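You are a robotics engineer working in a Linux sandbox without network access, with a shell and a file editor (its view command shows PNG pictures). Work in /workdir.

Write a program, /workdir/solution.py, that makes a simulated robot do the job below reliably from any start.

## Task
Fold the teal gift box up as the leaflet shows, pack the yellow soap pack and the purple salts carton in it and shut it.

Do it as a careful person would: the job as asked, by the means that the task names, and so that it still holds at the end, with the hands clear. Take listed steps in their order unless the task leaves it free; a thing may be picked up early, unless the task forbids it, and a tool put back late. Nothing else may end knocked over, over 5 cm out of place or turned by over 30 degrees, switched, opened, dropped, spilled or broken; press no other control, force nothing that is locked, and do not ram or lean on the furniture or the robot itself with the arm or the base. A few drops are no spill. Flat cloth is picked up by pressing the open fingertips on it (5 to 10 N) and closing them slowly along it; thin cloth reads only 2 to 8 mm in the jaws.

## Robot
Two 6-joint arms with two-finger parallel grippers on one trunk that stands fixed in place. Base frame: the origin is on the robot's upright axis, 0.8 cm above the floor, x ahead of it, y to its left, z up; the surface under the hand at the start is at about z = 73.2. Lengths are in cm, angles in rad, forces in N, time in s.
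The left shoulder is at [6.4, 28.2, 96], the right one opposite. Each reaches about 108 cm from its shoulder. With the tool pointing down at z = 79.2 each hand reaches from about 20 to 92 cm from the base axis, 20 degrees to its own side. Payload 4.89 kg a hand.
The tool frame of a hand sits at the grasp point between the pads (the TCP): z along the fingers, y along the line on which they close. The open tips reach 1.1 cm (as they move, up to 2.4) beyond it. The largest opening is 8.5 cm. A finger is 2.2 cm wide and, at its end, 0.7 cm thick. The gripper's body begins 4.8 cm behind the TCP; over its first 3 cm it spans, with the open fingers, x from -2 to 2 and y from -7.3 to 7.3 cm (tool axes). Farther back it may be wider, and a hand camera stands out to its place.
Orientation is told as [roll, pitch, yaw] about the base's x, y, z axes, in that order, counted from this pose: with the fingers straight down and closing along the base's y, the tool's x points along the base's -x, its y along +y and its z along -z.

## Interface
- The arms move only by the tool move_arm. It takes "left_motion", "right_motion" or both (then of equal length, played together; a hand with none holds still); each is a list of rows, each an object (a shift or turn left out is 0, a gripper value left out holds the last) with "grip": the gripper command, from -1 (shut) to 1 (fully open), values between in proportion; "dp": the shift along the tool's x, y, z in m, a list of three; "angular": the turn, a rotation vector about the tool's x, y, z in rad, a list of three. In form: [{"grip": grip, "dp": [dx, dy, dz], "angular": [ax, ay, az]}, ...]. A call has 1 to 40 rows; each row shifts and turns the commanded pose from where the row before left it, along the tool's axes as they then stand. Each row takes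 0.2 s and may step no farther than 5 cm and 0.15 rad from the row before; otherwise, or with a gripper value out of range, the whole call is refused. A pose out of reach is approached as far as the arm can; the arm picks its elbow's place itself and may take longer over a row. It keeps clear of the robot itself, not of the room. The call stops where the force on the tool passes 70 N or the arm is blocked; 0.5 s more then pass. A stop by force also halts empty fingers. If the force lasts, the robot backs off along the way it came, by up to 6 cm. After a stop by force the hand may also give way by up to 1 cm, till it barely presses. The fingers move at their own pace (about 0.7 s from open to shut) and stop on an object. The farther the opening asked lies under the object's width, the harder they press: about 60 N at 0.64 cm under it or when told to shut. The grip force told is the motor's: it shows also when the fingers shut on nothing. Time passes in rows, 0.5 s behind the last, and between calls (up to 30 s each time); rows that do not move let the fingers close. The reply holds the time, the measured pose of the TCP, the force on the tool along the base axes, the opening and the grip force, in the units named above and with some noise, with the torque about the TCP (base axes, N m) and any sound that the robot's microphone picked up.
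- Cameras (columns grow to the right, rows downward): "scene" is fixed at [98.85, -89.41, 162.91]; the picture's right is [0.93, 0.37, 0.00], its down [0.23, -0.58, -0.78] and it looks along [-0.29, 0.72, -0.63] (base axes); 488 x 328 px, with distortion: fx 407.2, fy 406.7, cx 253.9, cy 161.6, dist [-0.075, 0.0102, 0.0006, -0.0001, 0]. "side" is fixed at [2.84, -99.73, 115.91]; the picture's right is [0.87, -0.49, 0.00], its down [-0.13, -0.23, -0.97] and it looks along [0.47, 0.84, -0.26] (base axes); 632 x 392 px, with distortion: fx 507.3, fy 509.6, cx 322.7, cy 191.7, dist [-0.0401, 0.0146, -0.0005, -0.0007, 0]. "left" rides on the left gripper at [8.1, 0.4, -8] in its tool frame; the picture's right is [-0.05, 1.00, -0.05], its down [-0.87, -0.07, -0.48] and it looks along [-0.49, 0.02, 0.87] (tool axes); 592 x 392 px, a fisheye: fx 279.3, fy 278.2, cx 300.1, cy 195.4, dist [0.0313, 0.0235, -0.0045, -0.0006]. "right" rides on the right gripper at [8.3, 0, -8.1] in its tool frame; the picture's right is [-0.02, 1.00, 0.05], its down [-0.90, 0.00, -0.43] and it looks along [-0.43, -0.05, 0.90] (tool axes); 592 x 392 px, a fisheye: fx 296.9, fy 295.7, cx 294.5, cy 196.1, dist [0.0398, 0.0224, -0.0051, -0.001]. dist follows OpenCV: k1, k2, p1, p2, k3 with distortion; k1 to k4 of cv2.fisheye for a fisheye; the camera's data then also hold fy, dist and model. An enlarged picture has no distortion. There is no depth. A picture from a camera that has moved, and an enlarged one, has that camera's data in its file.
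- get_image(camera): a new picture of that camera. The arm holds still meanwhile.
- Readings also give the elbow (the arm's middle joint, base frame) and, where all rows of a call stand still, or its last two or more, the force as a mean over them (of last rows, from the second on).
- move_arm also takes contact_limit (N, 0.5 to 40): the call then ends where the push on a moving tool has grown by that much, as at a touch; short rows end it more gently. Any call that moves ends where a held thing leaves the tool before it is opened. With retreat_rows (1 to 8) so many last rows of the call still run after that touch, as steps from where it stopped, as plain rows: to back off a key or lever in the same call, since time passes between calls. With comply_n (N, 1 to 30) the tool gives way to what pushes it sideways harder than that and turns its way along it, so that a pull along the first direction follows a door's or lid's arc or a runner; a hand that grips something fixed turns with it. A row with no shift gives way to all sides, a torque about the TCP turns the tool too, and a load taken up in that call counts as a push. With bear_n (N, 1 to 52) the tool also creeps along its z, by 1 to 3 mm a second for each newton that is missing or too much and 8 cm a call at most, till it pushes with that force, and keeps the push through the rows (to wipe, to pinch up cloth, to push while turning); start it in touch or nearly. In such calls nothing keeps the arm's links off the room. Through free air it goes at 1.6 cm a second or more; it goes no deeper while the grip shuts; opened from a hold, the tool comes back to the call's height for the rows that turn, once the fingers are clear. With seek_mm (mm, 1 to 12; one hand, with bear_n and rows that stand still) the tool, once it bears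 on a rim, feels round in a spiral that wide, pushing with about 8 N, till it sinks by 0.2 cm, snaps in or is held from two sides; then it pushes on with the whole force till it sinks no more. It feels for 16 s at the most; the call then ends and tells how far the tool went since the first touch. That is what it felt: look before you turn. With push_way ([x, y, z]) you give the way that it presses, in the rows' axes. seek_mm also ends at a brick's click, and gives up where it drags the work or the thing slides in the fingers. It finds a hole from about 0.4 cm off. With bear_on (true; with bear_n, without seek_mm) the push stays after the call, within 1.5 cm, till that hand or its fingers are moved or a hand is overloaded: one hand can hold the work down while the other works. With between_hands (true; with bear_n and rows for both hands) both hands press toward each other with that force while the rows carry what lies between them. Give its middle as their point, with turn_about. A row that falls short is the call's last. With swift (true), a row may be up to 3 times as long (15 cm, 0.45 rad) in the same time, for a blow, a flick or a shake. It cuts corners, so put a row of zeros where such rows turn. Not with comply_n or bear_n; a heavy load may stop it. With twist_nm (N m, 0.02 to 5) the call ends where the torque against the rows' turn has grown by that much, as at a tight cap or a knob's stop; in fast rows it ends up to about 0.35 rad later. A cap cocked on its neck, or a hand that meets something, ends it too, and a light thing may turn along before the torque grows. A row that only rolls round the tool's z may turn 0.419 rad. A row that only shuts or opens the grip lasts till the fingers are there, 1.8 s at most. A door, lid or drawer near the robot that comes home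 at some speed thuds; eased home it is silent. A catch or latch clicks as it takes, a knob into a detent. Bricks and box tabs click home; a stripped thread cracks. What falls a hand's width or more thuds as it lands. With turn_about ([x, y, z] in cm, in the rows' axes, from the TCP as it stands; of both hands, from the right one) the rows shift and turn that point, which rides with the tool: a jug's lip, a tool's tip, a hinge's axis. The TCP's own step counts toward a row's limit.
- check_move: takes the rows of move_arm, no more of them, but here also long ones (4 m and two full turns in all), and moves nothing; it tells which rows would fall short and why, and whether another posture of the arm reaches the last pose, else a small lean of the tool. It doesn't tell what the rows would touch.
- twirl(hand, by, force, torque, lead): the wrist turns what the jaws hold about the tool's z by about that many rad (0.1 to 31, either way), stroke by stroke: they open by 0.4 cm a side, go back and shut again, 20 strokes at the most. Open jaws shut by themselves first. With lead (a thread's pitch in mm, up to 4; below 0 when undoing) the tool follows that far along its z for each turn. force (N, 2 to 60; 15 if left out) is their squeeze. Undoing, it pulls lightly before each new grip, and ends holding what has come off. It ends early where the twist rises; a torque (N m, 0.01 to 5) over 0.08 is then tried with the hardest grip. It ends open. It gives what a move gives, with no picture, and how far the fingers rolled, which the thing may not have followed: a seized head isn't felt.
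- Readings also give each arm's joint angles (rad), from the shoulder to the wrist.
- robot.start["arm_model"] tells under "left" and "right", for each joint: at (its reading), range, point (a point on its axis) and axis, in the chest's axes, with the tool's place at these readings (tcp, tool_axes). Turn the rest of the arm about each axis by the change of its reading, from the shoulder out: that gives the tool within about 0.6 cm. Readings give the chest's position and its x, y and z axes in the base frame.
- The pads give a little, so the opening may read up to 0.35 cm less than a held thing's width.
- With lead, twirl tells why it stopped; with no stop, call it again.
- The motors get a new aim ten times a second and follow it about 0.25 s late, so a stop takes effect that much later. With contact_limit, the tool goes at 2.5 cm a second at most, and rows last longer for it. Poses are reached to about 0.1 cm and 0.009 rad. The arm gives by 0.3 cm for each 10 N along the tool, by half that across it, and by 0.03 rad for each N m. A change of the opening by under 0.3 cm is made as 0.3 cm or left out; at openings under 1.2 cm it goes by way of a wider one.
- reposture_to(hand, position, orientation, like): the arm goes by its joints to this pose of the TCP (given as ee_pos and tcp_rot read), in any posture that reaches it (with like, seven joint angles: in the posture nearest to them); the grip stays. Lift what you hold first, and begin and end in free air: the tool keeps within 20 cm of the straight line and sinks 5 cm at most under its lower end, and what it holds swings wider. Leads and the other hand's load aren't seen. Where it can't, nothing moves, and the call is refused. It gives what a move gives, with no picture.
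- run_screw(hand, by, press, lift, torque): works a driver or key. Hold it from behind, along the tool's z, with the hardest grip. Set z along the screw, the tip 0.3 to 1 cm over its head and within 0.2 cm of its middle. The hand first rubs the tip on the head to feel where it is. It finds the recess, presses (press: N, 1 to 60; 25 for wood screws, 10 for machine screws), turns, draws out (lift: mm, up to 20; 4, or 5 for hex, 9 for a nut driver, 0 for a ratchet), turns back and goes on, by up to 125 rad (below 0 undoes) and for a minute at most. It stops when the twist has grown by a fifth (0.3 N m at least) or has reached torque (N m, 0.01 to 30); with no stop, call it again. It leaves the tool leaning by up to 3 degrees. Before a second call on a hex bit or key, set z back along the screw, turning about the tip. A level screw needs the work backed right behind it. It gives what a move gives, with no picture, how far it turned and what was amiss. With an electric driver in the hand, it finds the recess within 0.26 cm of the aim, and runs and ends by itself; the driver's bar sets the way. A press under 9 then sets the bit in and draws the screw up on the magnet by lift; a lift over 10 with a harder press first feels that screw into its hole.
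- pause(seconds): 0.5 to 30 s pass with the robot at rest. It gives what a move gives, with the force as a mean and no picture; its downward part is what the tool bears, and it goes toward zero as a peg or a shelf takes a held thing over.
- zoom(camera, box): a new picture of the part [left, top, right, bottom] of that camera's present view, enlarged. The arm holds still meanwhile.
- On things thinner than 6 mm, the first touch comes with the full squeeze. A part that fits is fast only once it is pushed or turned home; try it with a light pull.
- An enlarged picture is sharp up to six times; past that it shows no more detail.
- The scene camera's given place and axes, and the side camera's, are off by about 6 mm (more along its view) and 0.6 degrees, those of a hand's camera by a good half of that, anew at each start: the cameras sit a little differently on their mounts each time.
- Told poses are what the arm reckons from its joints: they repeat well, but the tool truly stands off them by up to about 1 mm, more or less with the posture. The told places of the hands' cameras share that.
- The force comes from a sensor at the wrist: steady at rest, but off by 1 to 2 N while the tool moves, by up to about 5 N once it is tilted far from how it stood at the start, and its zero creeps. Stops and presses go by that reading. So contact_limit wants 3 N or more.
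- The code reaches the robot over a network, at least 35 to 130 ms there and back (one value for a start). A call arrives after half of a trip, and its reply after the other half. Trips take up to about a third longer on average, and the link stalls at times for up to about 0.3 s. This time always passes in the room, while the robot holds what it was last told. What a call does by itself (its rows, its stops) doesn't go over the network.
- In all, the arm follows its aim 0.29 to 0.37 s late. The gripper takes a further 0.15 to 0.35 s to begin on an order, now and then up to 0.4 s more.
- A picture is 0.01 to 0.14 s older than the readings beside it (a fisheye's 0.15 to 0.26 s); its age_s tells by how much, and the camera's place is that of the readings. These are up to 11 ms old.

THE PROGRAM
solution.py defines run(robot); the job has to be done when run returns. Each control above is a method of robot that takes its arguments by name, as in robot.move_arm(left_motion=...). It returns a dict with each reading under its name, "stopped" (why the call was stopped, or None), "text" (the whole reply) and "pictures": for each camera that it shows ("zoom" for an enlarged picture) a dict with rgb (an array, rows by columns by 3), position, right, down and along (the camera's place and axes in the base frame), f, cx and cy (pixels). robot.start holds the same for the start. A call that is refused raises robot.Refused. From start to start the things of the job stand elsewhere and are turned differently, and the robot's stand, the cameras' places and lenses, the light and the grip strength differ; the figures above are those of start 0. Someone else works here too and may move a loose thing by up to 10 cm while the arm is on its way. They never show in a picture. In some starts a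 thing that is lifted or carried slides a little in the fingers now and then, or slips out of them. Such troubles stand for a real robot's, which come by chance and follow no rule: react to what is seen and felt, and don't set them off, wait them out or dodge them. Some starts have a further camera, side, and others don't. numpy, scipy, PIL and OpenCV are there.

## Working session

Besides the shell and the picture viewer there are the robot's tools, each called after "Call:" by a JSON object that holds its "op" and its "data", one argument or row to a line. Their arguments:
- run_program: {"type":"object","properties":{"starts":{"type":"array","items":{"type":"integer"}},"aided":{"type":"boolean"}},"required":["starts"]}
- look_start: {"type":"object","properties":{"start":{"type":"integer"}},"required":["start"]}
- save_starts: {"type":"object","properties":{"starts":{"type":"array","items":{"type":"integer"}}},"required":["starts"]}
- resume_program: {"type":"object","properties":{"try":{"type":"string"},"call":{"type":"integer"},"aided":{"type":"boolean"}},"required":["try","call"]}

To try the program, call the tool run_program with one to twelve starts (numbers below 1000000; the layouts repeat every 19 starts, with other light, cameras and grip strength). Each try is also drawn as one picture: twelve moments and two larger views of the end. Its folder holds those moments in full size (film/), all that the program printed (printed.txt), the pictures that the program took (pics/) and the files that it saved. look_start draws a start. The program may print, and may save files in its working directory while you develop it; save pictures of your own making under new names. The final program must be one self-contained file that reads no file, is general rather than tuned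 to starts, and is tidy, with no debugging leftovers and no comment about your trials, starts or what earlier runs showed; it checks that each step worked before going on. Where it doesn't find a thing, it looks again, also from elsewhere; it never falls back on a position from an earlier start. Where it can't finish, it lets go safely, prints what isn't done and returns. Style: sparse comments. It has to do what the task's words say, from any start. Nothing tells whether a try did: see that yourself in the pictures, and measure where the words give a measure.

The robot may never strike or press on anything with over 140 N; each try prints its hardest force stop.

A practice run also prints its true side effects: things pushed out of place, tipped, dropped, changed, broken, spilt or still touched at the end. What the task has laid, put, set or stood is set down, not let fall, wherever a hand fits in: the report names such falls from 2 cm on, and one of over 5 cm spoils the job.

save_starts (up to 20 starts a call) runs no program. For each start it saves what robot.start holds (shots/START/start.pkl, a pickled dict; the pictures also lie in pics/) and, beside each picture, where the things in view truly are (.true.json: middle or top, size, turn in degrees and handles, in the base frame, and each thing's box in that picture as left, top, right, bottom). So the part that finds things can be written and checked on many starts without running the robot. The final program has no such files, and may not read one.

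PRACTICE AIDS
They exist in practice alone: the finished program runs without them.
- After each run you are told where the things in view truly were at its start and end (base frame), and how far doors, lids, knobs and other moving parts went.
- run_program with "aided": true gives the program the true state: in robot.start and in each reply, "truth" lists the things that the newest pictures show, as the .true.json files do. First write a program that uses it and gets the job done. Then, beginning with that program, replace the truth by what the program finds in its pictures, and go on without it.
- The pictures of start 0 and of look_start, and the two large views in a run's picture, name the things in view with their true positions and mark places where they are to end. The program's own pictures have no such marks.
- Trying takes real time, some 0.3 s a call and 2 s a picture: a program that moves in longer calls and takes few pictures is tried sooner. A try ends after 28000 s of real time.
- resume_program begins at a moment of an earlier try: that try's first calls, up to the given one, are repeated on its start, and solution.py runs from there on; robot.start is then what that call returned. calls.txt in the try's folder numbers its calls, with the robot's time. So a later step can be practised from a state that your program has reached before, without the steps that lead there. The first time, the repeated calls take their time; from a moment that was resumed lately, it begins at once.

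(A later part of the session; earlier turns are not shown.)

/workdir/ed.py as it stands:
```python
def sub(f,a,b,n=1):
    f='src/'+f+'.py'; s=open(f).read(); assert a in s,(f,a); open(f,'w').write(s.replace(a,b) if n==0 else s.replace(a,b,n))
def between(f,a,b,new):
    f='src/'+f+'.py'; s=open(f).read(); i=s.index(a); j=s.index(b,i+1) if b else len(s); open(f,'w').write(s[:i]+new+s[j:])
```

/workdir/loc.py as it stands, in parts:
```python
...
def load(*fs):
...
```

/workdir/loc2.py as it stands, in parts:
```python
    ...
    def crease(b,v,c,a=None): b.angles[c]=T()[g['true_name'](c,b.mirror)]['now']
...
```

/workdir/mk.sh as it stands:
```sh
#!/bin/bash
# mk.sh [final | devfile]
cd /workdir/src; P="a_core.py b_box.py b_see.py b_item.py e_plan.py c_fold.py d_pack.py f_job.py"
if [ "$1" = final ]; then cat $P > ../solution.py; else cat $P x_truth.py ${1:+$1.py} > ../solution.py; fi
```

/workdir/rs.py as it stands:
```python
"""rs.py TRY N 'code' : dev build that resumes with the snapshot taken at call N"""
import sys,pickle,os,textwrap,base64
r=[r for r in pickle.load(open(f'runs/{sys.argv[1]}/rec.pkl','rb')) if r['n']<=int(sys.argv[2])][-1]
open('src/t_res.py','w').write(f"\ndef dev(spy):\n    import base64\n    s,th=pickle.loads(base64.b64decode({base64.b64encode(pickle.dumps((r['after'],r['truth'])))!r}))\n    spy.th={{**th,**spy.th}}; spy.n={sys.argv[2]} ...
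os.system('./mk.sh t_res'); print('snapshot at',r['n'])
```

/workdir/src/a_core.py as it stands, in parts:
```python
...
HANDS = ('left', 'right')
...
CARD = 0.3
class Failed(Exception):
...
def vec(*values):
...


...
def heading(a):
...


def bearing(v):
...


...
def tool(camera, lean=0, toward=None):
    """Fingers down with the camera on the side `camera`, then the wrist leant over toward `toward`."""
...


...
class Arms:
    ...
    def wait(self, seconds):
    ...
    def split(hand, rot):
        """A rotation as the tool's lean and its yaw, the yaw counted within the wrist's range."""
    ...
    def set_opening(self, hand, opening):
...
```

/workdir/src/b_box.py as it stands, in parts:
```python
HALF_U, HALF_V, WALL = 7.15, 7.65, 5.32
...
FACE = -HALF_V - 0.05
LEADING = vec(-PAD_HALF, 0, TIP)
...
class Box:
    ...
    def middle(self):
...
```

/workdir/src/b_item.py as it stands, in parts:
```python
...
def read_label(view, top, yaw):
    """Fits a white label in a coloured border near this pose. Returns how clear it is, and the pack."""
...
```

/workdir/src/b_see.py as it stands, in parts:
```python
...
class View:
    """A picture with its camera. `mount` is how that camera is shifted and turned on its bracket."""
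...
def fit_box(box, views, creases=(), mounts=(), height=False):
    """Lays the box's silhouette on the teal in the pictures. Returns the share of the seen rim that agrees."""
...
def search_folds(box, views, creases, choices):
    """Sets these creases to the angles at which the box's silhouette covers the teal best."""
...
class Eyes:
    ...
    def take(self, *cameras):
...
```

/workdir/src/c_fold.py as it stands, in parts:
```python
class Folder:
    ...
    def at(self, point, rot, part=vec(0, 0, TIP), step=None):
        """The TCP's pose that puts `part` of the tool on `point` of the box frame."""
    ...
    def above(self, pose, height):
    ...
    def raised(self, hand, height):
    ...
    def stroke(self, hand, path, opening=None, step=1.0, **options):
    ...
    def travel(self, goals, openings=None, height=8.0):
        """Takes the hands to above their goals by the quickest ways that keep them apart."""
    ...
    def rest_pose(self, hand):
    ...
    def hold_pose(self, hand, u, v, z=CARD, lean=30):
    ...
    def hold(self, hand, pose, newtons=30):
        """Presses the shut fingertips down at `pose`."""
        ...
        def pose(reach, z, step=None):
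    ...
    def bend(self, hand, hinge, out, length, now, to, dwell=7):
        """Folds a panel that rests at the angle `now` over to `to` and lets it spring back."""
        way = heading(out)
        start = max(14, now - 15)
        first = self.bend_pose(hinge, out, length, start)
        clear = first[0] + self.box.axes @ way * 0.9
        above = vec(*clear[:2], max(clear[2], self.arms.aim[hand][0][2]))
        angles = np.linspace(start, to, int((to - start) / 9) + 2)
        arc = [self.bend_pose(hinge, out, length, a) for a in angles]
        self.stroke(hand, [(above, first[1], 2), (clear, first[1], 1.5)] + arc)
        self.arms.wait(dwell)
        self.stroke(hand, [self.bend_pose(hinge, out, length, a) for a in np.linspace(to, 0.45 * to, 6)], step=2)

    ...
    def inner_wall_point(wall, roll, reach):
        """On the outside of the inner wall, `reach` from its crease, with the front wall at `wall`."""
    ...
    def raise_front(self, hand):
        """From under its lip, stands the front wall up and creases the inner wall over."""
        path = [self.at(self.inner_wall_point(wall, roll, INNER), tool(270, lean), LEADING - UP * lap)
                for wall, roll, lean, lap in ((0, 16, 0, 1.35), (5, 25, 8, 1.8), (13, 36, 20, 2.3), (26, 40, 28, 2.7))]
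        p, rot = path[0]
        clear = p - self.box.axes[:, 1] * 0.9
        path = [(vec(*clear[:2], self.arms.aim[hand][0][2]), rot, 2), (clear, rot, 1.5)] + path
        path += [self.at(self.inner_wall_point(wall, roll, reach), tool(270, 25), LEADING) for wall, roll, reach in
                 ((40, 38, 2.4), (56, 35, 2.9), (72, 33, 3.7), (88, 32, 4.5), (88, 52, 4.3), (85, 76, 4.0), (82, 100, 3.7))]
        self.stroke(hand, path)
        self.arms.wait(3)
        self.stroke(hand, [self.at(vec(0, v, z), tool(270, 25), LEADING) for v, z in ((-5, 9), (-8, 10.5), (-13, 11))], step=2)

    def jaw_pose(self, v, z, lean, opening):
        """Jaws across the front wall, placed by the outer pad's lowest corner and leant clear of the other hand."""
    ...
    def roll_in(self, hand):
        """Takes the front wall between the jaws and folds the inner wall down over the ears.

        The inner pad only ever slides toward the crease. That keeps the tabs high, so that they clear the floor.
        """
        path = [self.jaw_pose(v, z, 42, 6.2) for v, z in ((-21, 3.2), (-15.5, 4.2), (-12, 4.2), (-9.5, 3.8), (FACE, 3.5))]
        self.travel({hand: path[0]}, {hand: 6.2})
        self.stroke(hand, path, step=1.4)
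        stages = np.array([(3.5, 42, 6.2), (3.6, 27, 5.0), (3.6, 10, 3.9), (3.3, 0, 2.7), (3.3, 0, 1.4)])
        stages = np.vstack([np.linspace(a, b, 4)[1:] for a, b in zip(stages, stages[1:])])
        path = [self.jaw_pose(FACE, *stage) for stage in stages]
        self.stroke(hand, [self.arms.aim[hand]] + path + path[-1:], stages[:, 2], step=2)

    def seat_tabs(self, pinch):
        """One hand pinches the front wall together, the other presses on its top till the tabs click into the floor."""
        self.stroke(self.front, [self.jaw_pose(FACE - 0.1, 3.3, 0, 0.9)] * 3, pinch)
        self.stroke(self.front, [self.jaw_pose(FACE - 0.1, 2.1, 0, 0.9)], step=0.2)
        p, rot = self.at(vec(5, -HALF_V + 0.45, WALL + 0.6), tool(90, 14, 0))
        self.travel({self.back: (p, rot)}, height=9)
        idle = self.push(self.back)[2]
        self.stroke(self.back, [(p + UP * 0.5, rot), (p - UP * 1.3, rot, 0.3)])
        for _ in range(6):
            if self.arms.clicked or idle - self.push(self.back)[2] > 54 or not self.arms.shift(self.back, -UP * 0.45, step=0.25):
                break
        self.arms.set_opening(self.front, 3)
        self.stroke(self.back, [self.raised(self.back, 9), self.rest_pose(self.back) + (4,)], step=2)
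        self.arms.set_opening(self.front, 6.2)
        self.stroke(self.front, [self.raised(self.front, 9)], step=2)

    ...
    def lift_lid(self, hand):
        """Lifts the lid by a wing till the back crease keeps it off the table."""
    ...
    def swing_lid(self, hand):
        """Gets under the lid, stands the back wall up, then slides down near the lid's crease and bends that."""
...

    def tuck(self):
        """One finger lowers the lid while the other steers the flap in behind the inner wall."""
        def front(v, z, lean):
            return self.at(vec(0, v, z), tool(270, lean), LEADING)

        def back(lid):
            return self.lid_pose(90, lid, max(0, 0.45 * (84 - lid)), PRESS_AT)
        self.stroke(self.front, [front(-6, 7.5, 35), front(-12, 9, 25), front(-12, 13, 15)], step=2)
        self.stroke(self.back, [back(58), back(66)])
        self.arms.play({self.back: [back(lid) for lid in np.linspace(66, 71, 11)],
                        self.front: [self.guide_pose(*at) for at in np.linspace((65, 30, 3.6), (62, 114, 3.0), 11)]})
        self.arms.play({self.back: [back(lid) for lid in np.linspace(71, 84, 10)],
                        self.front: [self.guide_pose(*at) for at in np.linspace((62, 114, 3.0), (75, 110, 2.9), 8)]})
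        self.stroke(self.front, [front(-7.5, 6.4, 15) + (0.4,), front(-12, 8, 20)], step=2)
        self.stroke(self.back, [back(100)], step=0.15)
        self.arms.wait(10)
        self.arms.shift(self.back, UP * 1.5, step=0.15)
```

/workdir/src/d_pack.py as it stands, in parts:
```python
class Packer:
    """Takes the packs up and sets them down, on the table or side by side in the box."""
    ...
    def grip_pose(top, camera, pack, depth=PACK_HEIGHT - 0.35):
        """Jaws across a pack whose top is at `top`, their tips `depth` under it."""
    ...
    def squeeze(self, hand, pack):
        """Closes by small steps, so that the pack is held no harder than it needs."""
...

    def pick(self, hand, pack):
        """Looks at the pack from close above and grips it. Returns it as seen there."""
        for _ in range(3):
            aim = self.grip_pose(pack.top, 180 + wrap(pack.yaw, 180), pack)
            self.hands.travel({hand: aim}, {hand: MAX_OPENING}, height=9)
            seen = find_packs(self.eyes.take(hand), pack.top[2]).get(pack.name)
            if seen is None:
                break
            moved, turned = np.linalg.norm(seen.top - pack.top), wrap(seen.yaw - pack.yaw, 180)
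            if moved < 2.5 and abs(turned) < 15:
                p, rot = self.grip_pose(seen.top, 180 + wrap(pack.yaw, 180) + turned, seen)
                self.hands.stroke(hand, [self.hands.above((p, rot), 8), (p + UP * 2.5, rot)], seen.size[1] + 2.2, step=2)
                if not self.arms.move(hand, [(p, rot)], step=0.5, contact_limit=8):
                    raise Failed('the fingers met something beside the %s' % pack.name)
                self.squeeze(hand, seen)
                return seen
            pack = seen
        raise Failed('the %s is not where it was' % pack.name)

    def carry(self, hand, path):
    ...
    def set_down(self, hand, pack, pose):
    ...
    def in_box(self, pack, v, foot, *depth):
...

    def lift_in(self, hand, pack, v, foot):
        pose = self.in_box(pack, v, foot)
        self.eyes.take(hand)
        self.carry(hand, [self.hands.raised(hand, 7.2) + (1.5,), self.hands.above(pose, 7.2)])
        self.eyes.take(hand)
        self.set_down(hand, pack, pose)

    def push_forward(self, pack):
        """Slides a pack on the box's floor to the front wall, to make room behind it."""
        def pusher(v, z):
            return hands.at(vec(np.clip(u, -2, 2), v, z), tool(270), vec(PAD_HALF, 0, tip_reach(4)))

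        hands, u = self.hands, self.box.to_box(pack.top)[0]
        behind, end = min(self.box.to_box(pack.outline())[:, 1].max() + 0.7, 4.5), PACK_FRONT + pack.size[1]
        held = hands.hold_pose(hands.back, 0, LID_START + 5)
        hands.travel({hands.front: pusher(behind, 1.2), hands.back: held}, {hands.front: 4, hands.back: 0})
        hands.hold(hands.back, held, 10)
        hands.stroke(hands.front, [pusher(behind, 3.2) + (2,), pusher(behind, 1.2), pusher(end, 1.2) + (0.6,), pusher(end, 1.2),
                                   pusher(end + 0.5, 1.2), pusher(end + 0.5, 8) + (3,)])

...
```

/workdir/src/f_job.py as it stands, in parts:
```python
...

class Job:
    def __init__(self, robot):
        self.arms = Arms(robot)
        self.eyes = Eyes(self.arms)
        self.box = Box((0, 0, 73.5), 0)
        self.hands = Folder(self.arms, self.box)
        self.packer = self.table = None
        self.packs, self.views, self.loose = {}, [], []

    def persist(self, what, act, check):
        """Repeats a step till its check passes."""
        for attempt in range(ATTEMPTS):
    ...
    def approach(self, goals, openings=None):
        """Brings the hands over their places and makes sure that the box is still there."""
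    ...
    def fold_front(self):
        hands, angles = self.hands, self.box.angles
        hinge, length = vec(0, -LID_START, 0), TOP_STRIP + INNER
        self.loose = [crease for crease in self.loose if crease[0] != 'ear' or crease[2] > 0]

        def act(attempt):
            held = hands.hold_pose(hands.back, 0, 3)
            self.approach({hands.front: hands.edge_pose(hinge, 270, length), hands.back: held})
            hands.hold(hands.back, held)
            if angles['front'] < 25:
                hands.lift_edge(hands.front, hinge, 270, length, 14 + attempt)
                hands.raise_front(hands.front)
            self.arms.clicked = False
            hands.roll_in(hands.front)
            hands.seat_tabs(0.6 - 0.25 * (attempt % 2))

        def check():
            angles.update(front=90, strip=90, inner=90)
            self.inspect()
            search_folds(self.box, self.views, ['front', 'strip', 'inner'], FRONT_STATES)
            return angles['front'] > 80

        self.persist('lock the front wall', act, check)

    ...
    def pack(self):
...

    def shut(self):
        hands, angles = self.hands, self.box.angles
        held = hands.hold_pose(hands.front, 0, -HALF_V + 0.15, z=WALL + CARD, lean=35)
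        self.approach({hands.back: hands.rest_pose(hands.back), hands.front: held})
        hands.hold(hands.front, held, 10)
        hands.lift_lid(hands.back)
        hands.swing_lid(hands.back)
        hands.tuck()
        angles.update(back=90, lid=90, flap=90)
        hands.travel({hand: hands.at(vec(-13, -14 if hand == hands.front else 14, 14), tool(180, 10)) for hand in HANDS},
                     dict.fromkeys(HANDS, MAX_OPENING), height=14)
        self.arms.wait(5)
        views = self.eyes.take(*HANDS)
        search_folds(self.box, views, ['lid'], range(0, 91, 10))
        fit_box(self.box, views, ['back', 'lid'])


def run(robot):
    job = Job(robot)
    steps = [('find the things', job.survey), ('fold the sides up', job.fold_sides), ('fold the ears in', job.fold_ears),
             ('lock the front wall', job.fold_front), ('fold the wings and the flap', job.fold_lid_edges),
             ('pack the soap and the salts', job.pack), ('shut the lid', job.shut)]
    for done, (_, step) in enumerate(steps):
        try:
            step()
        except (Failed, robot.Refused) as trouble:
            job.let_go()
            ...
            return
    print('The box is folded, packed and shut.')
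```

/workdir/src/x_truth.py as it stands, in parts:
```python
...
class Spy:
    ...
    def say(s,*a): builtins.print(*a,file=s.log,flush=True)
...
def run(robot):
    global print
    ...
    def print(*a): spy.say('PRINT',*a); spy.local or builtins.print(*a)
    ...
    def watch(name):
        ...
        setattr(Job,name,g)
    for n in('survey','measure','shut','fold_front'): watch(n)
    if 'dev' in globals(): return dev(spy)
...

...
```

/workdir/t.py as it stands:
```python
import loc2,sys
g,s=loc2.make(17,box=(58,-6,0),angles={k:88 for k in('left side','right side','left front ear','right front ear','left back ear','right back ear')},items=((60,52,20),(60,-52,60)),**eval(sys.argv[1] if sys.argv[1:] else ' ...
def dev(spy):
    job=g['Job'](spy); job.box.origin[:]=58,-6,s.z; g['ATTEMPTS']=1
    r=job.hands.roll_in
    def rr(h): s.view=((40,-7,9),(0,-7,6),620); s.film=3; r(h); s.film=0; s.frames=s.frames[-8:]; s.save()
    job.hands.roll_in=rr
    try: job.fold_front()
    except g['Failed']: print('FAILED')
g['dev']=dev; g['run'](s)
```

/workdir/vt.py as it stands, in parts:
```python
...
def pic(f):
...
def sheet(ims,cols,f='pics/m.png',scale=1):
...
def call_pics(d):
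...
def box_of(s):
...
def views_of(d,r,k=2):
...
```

View /workdir/pics/l.png

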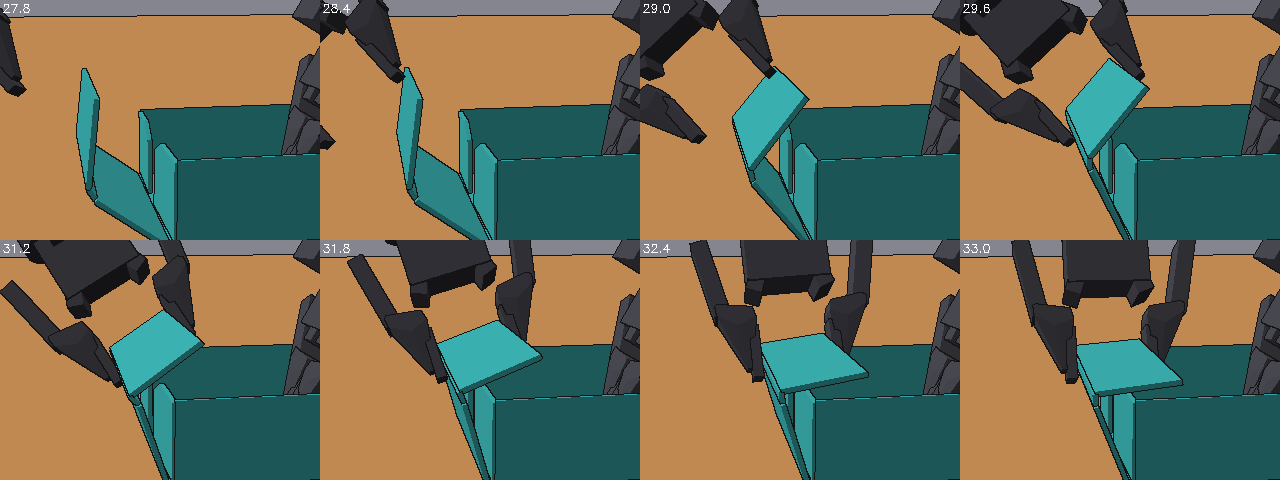

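```bash
cd /workdir && cat > e1.py <<'E'
from ed import *
between('c_fold',"        path += [self.at(self.inner_wall_point(wall, roll, reach)","        self.stroke(hand, [self.at(vec(0, v, z), tool(270, 25)",'''        self.stroke(hand, path + [face(*at) for at in ((40, 38, 2.3), (56, 35, 2.3), (72, 33, 2.8), (86, 30, 3.6), (88, 30, 4.4))])
        self.arms.wait(2)
        self.stroke(hand, [face(*at) for at in ((88, 50, 4.3), (87, 70, 4.15, 12), (85, 88, 4, 0), (84, 102, 3.9, -7))], step=0.6)
        self.arms.wait(3)
''')
sub('c_fold','''creases the inner wall over."""
''','''creases the inner wall over."""
        def face(wall, roll, reach, lean=25):
            return self.at(self.inner_wall_point(wall, roll, reach), tool(270, lean), LEADING)

''')
sub('c_fold',"[self.at(vec(0, v, z), tool(270, 25), LEADING) for v, z in ((-5, 9), (-8, 10.5), (-13, 11))]","[self.at(vec(0, v, z), tool(270, 10), LEADING) for v, z in ((-5, 9), (-8, 10.5), (-13, 11))]")
sub('c_fold',"[self.jaw_pose(v, z, 42, 6.2) for v, z in ((-21, 3.2), (-15.5, 4.2), (-12, 4.2), (-9.5, 3.8), (FACE, 3.5))]","[self.jaw_pose(v, z, 40, 5.5) for v, z in ((-21, 3.2), (-15.5, 3.8), (-12, 3.8), (FACE, 3.5))]")
sub('c_fold',"{hand: 6.2}","{hand: 5.5}")
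sub('c_fold',"(3.5, 42, 6.2), (3.6, 27, 5.0), (3.6, 10, 3.9), (3.3, 0, 2.7)","(3.5, 40, 5.5), (3.6, 26, 4.55), (3.6, 10, 3.6), (3.3, 0, 2.6)")
E
python3 e1.py; sed -i 's/s.film=3; r(h); s.film=0; s.frames=s.frames\[-8:\]; s.save()/r(h)/' t.py
python3 t.py 2>&1 | cut -c1-200 | tail -n +6; for a in "dict(strong={'wall top':.75})" "dict(strong={'front wall':1.3})" "dict(strong={'inner wall':.75},muf=1.2)" "dict(muf=.5)"; do echo $a; python3 t.py "$a" 2>&1 | grep -E 'raise_front|roll_in|click|FAIL' | cut -c1-100; done
```

```text
7 raise_front t=18 F=68 T=15 I=45 box=58.0,-5.9,0 inner wall/R_pad 6
8 raise_front t=20 F=64 T=16 I=48 lF=0,3,29 inner wall/R_pad 2
9 raise_front t=23 F=61 T=20 I=93 inner wall/R_pad 3 GAP(2.5, 'L_blk', 'R_blk')
10 raise_front t=26 F=60 I=94 lF=0,2,29 inner wall/R_pad 2 GAP(2.5, 'L_blk', 'R_blk')
11 raise_front t=28 F=37 T=8 I=51 inner wall/R_pad 2
12 travel t=31 box=58.0,-6.0,0 w=5.5/0
13 roll_in t=34 Lfe=90 Rfe=90 F=89 T=12 I=66 rF=-0,-3,2 w=5.51/1 inner wall/R_pad 2, front wall/R_pad 4
14 roll_in t=38 Ls=89 F=90 T=26 I=130 box=57.9,-5.9,-0 rF=-0,5,5 w=1.65/23 front wall/L front ear 11, front wall/R front ear 15, front wall/R_pad 22, inner wall/R_pad 22, R front ear/wall top 20, inne
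15 seat_tabs t=39 T=28 I=134 box=57.9,-6.0,-0 rF=-1,8,5 w=1.39/55 front wall/L front ear 45, L front ear/wall top 13, inner wall/L front ear 94, front wall/R front ear 32, R front ear/wall top 42, inn
16 seat_tabs t=40 T=38 I=131 rF=-0,5,26 w=1.14/51 front wall/L front ear 49, L front ear/wall top 19, inner wall/L front ear 128, front wall/R front ear 28, R front ear/wall top 78, inner wall/R front
17 travel t=42 T=45 I=128 front wall/L front ear 50, L front ear/wall top 24, inner wall/L front ear 128, front wall/R front ear 26, R front ear/wall top 84, inner wall/R front ear 115, front wall/R_p
18 seat_tabs t=45 Rs=89 T=68 I=112 box=58.1,-6.0,-1 lF=5,4,27 front wall/L front ear 37, L front ear/wall top 21, inner wall/L front ear 98, front wall/R front ear 19, R front ear/wall top 129, inner 
19 seat_tabs t=46 Ls=90 Rs=90 T=90 I=90 box=58.0,-6.0,-1 lF=3,5,31 !! sound: a click front wall/L front ear 2, L front ear/wall top 39, inner wall/L front ear 4, front wall/R front ear 2, R front ear/
20 seat_tabs t=46 F=89 T=91 w=3.0/0 L front ear/wall top 9, inner wall/L front ear 4, R front ear/wall top 46, inner wall/R front ear 9, wall top/L_pad 32
21 seat_tabs t=50 T=89 box=58.0,-6.1,-1 L front ear/wall top 6, inner wall/L front ear 2, R front ear/wall top 13, inner wall/R front ear 4
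22 seat_tabs t=51 w=6.2/0 L front ear/wall top 6, inner wall/L front ear 2, R front ear/wall top 6, inner wall/R front ear 2
23 seat_tabs t=52 w=6.2/0 L front ear/wall top 6, inner wall/L front ear 2, R front ear/wall top 6, inner wall/R front ear 2
24 travel t=54 L front ear/wall top 6, inner wall/L front ear 2, R front ear/wall top 6, inner wall/R front ear 2
25 take t=54 L front ear/wall top 6, inner wall/L front ear 2, R front ear/wall top 6, inner wall/R front ear 2
  == measure 1.00 n=25 err [0. 0.] 0.0 F=90/89
  == fold_front n=25 err [0. 0.] 0.0 F=89/89
dict(strong={'wall top':.75})
7 raise_front t=18 F=9 T=39 I=0 box=58.0,-5.9,-0 inner wall/R_pad 5
8 raise_front t=20 lF=0,3,29
9 raise_front t=23  GAP(2.4, 'L_blk', 'R_blk')
10 raise_front t=26 lF=0,2,29  GAP(2.4, 'L_blk', 'R_blk')
11 raise_front t=28
13 roll_in t=34 Ls=86 Rs=86 Lfe=108 Rfe=108 F=19 T=135 I=5 box=58.0,-5.5,-1 rF=-1,-10,6 w=5.52/2 inn
14 roll_in t=38 Ls=88 Rs=88 Lfe=89 Rfe=89 F=9 T=140 I=6 box=57.9,-5.7,-1 w=1.4/0 inner wall/L front 
FAILED
dict(strong={'front wall':1.3})
7 raise_front t=18 F=26 T=9 I=24 box=58.0,-5.9,0 inner wall/R_pad 6
8 raise_front t=20 lF=0,3,29
9 raise_front t=23  GAP(2.4, 'L_blk', 'R_blk')
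10 raise_front t=26 lF=0,2,29  GAP(2.4, 'L_blk', 'R_blk')
11 raise_front t=28 box=58.0,-6.0,0
13 roll_in t=34 Lfe=90 Rfe=90 F=89 T=24 I=52 box=58.0,-6.0,-0 rF=-0,-3,3 w=5.51/1 inner wall/R_pad 4
14 roll_in t=38 Ls=89 Rs=89 T=67 I=100 box=57.8,-5.9,-0 rF=-2,-0,4 w=1.45/5 front wall/L front ear 1
18 seat_tabs t=45 Ls=90 F=90 T=90 I=90 box=57.9,-6.0,-0 lF=-3,0,22 !! sound: a click L front ear/wal
dict(strong={'inner wall':.75},muf=1.2)
7 raise_front t=18 F=44 T=0 I=53 box=58.0,-5.9,0 inner wall/R_pad 4
8 raise_front t=20 F=32 I=34 lF=0,2,29
9 raise_front t=23  GAP(2.4, 'L_blk', 'R_blk')
10 raise_front t=26 lF=0,2,29  GAP(2.4, 'L_blk', 'R_blk')
11 raise_front t=28 box=58.0,-6.0,0
13 roll_in t=34 Lfe=90 Rfe=90 F=90 T=6 I=71 w=5.51/1 inner wall/R_pad 3, front wall/L front ear 5, f
14 roll_in t=38 Ls=89 T=10 I=138 box=58.0,-5.9,0 rF=1,9,4 w=1.99/55 front wall/L front ear 37, front
22 seat_tabs t=48 F=89 T=91 I=90 B=0 box=58.2,-6.2,-1 lF=8,16,58 !! sound: a click front wall/L fron
dict(muf=.5)
7 raise_front t=18 Lfe=89 Rfe=89 F=80 T=12 I=31 box=58.0,-5.9,0 inner wall/R_pad 5
8 raise_front t=20 F=81 I=30 lF=0,3,29 inner wall/R_pad 2
9 raise_front t=23 F=83 T=46 I=53 rF=-1,-0,3 front wall/L front ear 1, front wall/R front ear 1, inn
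10 raise_front t=26 T=47 I=52 lF=0,2,29 inner wall/R_pad 3 GAP(2.5, 'L_blk', 'R_blk')
11 raise_front t=28 Lfe=88 Rfe=88 F=46 T=23 I=27 inner wall/R_pad 2
13 roll_in t=34 Lfe=90 Rfe=90 F=90 T=35 I=40 w=5.51/1 inner wall/R_pad 1, front wall/L front ear 4, 
14 roll_in t=38 Ls=89 Rs=89 F=89 T=75 I=92 box=57.9,-5.9,-0 rF=-1,0,4 w=1.45/5 front wall/L front ea
18 seat_tabs t=45 Ls=90 T=90 I=90 lF=1,1,22 !! sound: a click L front ear/wall top 35, inner wall/L 
```

```bash
cd /workdir && cat > e1.py <<'E'
from ed import *
between('c_fold',"        self.stroke(hand, path + [face(*at)","        self.arms.wait(3)",'''        path += [face(*at) for at in ((40, 38, 2.3), (56, 35, 2.3), (72, 33, 2.5), (88, 30, 3), (90, 32, 3.7), (89, 52, 3.6),
                                      (88, 72, 3.5, 14), (87, 92, 3.3, 5))]
        self.stroke(hand, path)
''')
sub('f_job',"hands.hold_pose(hands.back, 0, 3)","hands.hold_pose(hands.back, 0, 3.5)")
sub('c_fold',"self.arms.set_opening(self.front, 6.2)","self.arms.set_opening(self.front, 7.5)")
E
python3 e1.py; for a in "{}" "dict(strong={'wall top':.85})" "dict(strong={'front wall':1.3})" "dict(strong={'inner wall':.85},muf=1.2)" "dict(muf=.5)"; do echo $a; python3 t.py "$a" 2>&1 | grep -E '^7 raise_front|roll_in|click|FAIL' | sed -E 's/^(.{90}).*(GAP.*)/\1 \2/' | cut -c1-120; done;  python3 rs.py 035_start0 95 "globals()['ATTEMPTS']=1
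job.fold_front(); globals()['ATTEMPTS']=3; job.fold_lid_edges(); job.pack(); job.shut()"; ./mk.sh
```

```text
{}
7 raise_front t=20 F=70 T=34 I=70 box=58.0,-5.9,0 inner wall/R_pad 4
11 roll_in t=31 Lfe=90 Rfe=90 F=89 T=25 I=52 w=5.51/1 inner wall/R_pad 2, front wall/R_pad 4
12 roll_in t=34 Ls=89 T=60 I=107 box=57.9,-5.9,-0 rF=-0,0,4 w=1.46/5 front wall/L front ear 1, L front ear/wall top 1, f
16 seat_tabs t=41 Ls=90 Rs=90 T=90 I=91 box=57.9,-5.9,-0 lF=0,1,22 !! sound: a click L fro GAP(3.7, 'L_cplb', 'R_blk')
dict(strong={'wall top':.85})
7 raise_front t=20 F=12 I=0 box=58.0,-5.9,-0 inner wall/R_pad 6
11 roll_in t=31 Lfe=124 Rfe=124 F=42 T=119 I=-4 box=58.0,-5.3,-1 rF=-3,-29,24 w=5.54/4 inner wall/R_pad 39, inner wall/L
12 roll_in t=34 Ls=91 Rs=91 Lfe=87 Rfe=88 F=31 T=118 I=2 box=58.2,-5.3,-0 rF=7,-7,31 w=1.76/35 inner wall/L front ear 17
FAILED
dict(strong={'front wall':1.3})
7 raise_front t=20 F=53 T=62 I=52 box=58.0,-5.9,0 inner wall/R_pad 6
11 roll_in t=31 Lfe=90 Rfe=90 F=88 T=42 I=35 rF=1,-4,2 w=5.51/1 inner wall/R_pad 2, front wall/R_pad 5
12 roll_in t=34 Ls=89 Rs=89 F=89 T=77 I=90 box=57.8,-5.9,-0 rF=-1,-0,4 w=1.45/5 front wall/L front ear 1, L front ear/wa
14 seat_tabs t=37 T=88 I=92 box=58.1,-5.9,0 rF=7,1,22 w=0.93/31 !! sound: a click L front ear/wall top 153, inner wall/L
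dict(strong={'inner wall':.85},muf=1.2)
7 raise_front t=20 F=57 T=7 I=105 box=58.0,-5.9,0 inner wall/R_pad 4
11 roll_in t=31 Lfe=90 Rfe=90 F=89 T=2 I=76 rF=0,-3,3 w=5.51/1 inner wall/R_pad 2, front wall/R_pad 5
12 roll_in t=34 F=90 T=10 I=138 box=58.0,-5.9,0 rF=3,9,5 w=1.98/55 front wall/L front ear 37, front wall/R front ear 36,
FAILED
dict(muf=.5)
7 raise_front t=20 Lfe=89 Rfe=89 F=86 T=43 I=46 box=58.0,-5.9,0 rF=-1,-0,3 inner wall/R_pad 4, front wall/L front ear 1,
11 roll_in t=31 Lfe=90 Rfe=90 F=90 T=37 I=38 w=5.51/1 inner wall/R_pad 2, front wall/L front ear 4, front wall/R front e
12 roll_in t=34 Ls=89 Rs=89 F=89 T=76 I=91 box=57.9,-5.9,-0 rF=-0,0,3 w=1.45/5 front wall/L front ear 1, L front ear/wal
16 seat_tabs t=41 T=90 I=90 box=57.9,-6.0,-0 lF=2,0,22 !! sound: a click front wall/L fron GAP(3.9, 'L_cplb', 'R_blk')
snapshot at 95
```

```bash
cd /workdir && cat > t2.py <<'E'
exec(open('vt.py').read())
d='runs/035_start12'; P=call_pics(d); print(sorted(P))
sheet([pic(P[n])['rgb'] for n in (181,184,211,214,257,258)],3,scale=.7)
E
python3 t2.py
```

```text
[3, 4, 7, 8, 15, 16, 19, 32, 33, 35, 38, 48, 49, 53, 60, 61, 64, 74, 75, 78, 89, 100, 101, 104, 127, 128, 131, 141, 142, 145, 155, 156, 159, 169, 170, 174, 181, 184, 191, 192, 199, 200, 204, 211, 214, 228, 229, 232, 257, 258]
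```

View /workdir/pics/m.png

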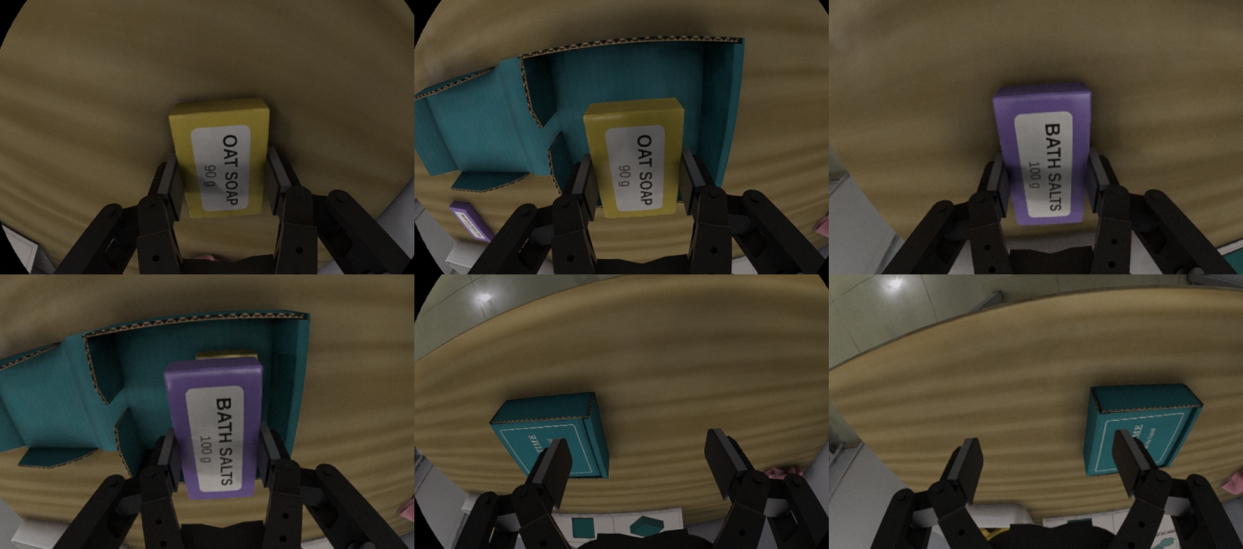

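```bash
cd /workdir && cat > e1.py <<'E'
from ed import *
sub('d_pack',"""                self.squeeze(hand, seen)
                return seen
""","""                self.squeeze(hand, seen)
                if np.linalg.norm(self.overhang(hand, seen)) > 1.3:
                    raise Failed('the %s was not gripped by its middle' % pack.name)
                return seen
""")
sub('d_pack',"""    def pick(self""",'''    def overhang(self, hand, pack):
        """How far the middle of the held pack stands off the jaws' middle."""
        p, rot = self.arms.pose(hand)
        top = p - self.grip_pose(0, 0, pack)[0]
        view, = self.eyes.take(hand)
        readings = (read_label(view, top + rot[:, 0] * off, bearing(rot[:, 0])) for off in (-1.5, 0, 1.5))
        contrast, seen = max(readings, key=lambda reading: reading[0])
        return rot[:, 0] * ((seen.top - top) @ rot[:, 0]) if contrast > 0.05 else rot[:, 0] * 9

    def pick(self''')
between('d_pack',"    def lift_in","    def push_forward",'''    def lift_in(self, hand, pack, v, foot):
        p, rot = self.in_box(pack, v, foot)
        self.carry(hand, [self.hands.raised(hand, 7.2) + (1.5,)])
        self.carry(hand, [self.hands.above((p, rot), 7.2)])
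        overhang = self.overhang(hand, pack)
        self.set_down(hand, pack, (p - overhang * (np.linalg.norm(overhang) < 3), rot))

''')
between('f_job',"        self.loose = [crease for crease in self.loose if crease[0] != 'ear' or","            held = hands.hold_pose(hands.back, 0, 3.5)","""        self.loose = [crease for crease in self.loose if crease[0] != 'ear' or crease[2] > 0]
        self.arms.clicked = False

        def act(attempt):
""")
sub('f_job',"""            self.arms.clicked = False
            hands.roll_in""","""            hands.roll_in""")
sub('f_job',"return angles['front'] > 80","return angles['front'] > 80 and self.arms.clicked")
between('f_job',"    def shut(self)","\n\ndef run(",'''    def shut(self):
        hands, angles = self.hands, self.box.angles

        def act(attempt):
            held = hands.hold_pose(hands.front, 0, -HALF_V + 0.15, z=WALL + CARD, lean=35)
            if attempt:
                hands.travel({hand: hands.rest_pose(hand) for hand in HANDS}, height=23)
            self.approach({hands.back: hands.rest_pose(hands.back), hands.front: held})
            hands.hold(hands.front, held, 12)
            if angles['back'] < 15:
                hands.lift_lid(hands.back)
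            hands.swing_lid(hands.back)
            hands.tuck(10 + 5 * attempt)

        def check():
            poses = {hand: hands.at(vec(-13, -14 if hand == hands.front else 14, 22), tool(180, 25)) for hand in HANDS}
            hands.travel(poses, height=22)
            self.arms.wait(6)
            views = self.eyes.take(*HANDS)
            angles.update(back=90, lid=90, flap=90)
            search_folds(self.box, views, ['back', 'lid', 'flap'], LID_STATES)
            fit_box(self.box, views, ['back', 'lid'])
            return angles['back'] > 78 and angles['back'] + angles['lid'] > 175

        self.persist('shut the lid', act, check)
''')
sub('f_job',"\n\n\nclass Job","\nLID_STATES = ((0, 0, 50), (25, 0, 50), (50, 5, 50), (55, 30, 60), (55, 55, 60), (75, 60, 60), (80, 80, 90))\n\n\nclass Job")
sub('c_fold',"def tuck(self):","def tuck(self, dwell):")
sub('c_fold',"self.arms.wait(10)","self.arms.wait(dwell)")
sub('x_truth',"""    for n in('survey','measure','shut','fold_front'): watch(n)""","""    for n in('survey','measure','shut'): watch(n)
    oh=Packer.overhang
    def overhang(*a): r=oh(*a); spy.say('  == overhang',r); return r
    Packer.overhang=overhang""")
E
python3 e1.py; ./mk.sh; cat > t2.py <<'E'
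exec(open('vt.py').read())
d='runs/035_start12'; P=call_pics(d); rec=pickle.load(open(d+'/rec.pkl','rb')); r=rec[-1]
for n,top,yaw in((181,(62.5,54.4,76.65),28),(184,(55.7,9.3,83.75),0),(211,(74.3,-23.4,76.55),0),(214,(55.6,10.7,83.75),0)):
    v=View(pic(P[n]),r['after']['mounts'][P[n][:-4].split('_')[-1]]); t=time.time()
    for off in(-3,-1.5,0,1.5,3):
        c,s=read_label(v,vec(*top)+heading(yaw)*off,yaw); print(n,off,'%.2f'%c,s.top-top,'%.0f'%s.yaw,s.size)
    print(time.time()-t)
b=box_of(r['after']); V=views_of(d,r); b.angles.update(back=90,lid=90,flap=90); search_folds(b,V,['back','lid','flap'],LID_STATES); print(fit_box(b,V,['back','lid']),b.angles['back'],b.angles['lid'])
E
python3 t2.py
```

```text
181 -3 -0.00 [-2.9 -1.4  0. ] 30 [8.03 5.1 ]
181 -1.5 0.41 [0.12 0.14 0.  ] 27 [8.06 5.12]
181 0 0.41 [0.12 0.14 0.  ] 27 [8.06 5.12]
181 1.5 0.06 [0.43 0.37 0.  ] 28 [7.48 4.75]
181 3 -0.00 [2.19 1.4  0.  ] 29 [7.48 4.75]
0.3744971752166748
184 -3 -0.00 [-1.86  0.11  0.  ] -1 [8.4  5.33]
184 -1.5 -0.00 [-2.09  0.08  0.  ] 1 [7.96 5.06]
184 0 0.26 [0.23 0.08 0.  ] 2 [8.17 5.19]
184 1.5 -0.00 [1.62 0.14 0.  ] -0 [7.95 5.05]
184 3 0.00 [2.84 0.09 0.  ] -0 [7.8  4.96]
0.33501219749450684
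211 -3 -0.00 [-4.13 -0.1   0.  ] 6 [9.82 4.91]
211 -1.5 0.22 [-0.19  0.1   0.  ] 1 [9.19 4.6 ]
211 0 0.60 [0.37 0.11 0.  ] -1 [10.05  5.02]
211 1.5 0.60 [0.37 0.11 0.  ] -1 [10.05  5.02]
211 3 0.24 [0.87 0.09 0.  ] 0 [9.17 4.59]
0.43750953674316406
214 -3 -0.08 [-1.68  0.08  0.  ] -2 [9.8 4.9]
214 -1.5 0.02 [-1.18  0.07  0.  ] 1 [10.28  5.14]
214 0 0.52 [0.19 0.08 0.  ] -1 [9.99 5.  ]
214 1.5 0.02 [2.17 0.11 0.  ] -1 [9.71 4.85]
214 3 0.01 [2.54 0.03 0.  ] 4 [9.17 4.59]
0.33460211753845215
0.993127147766323 85.3220210562749 94.76615894163558
```

```bash
cd /workdir && python3 -c "
from ed import *
sub('d_pack','for off in (-1.5, 0, 1.5)','for off in range(-2, 3)')
sub('f_job','vec(-13, -14 if hand == hands.front else 14, 22)','vec(-11, -14 if hand == hands.front else 14, 22)')
" && ./mk.sh && cat > lg.sh <<'E'
#!/bin/bash
# lg.sh RUN [pattern] : short digest of each start's log
for d in runs/$1_*; do echo "--- $d"; grep -E "${2:-PRINT|STOP|out of reach|TILT[0-9][0-9]}" $d/log.txt | grep -v feel_table | sed -E 's/; the commanded.*//' | cut -c1-${3:-150}; done
E
chmod +x lg.sh
```

```text
(no output)
```

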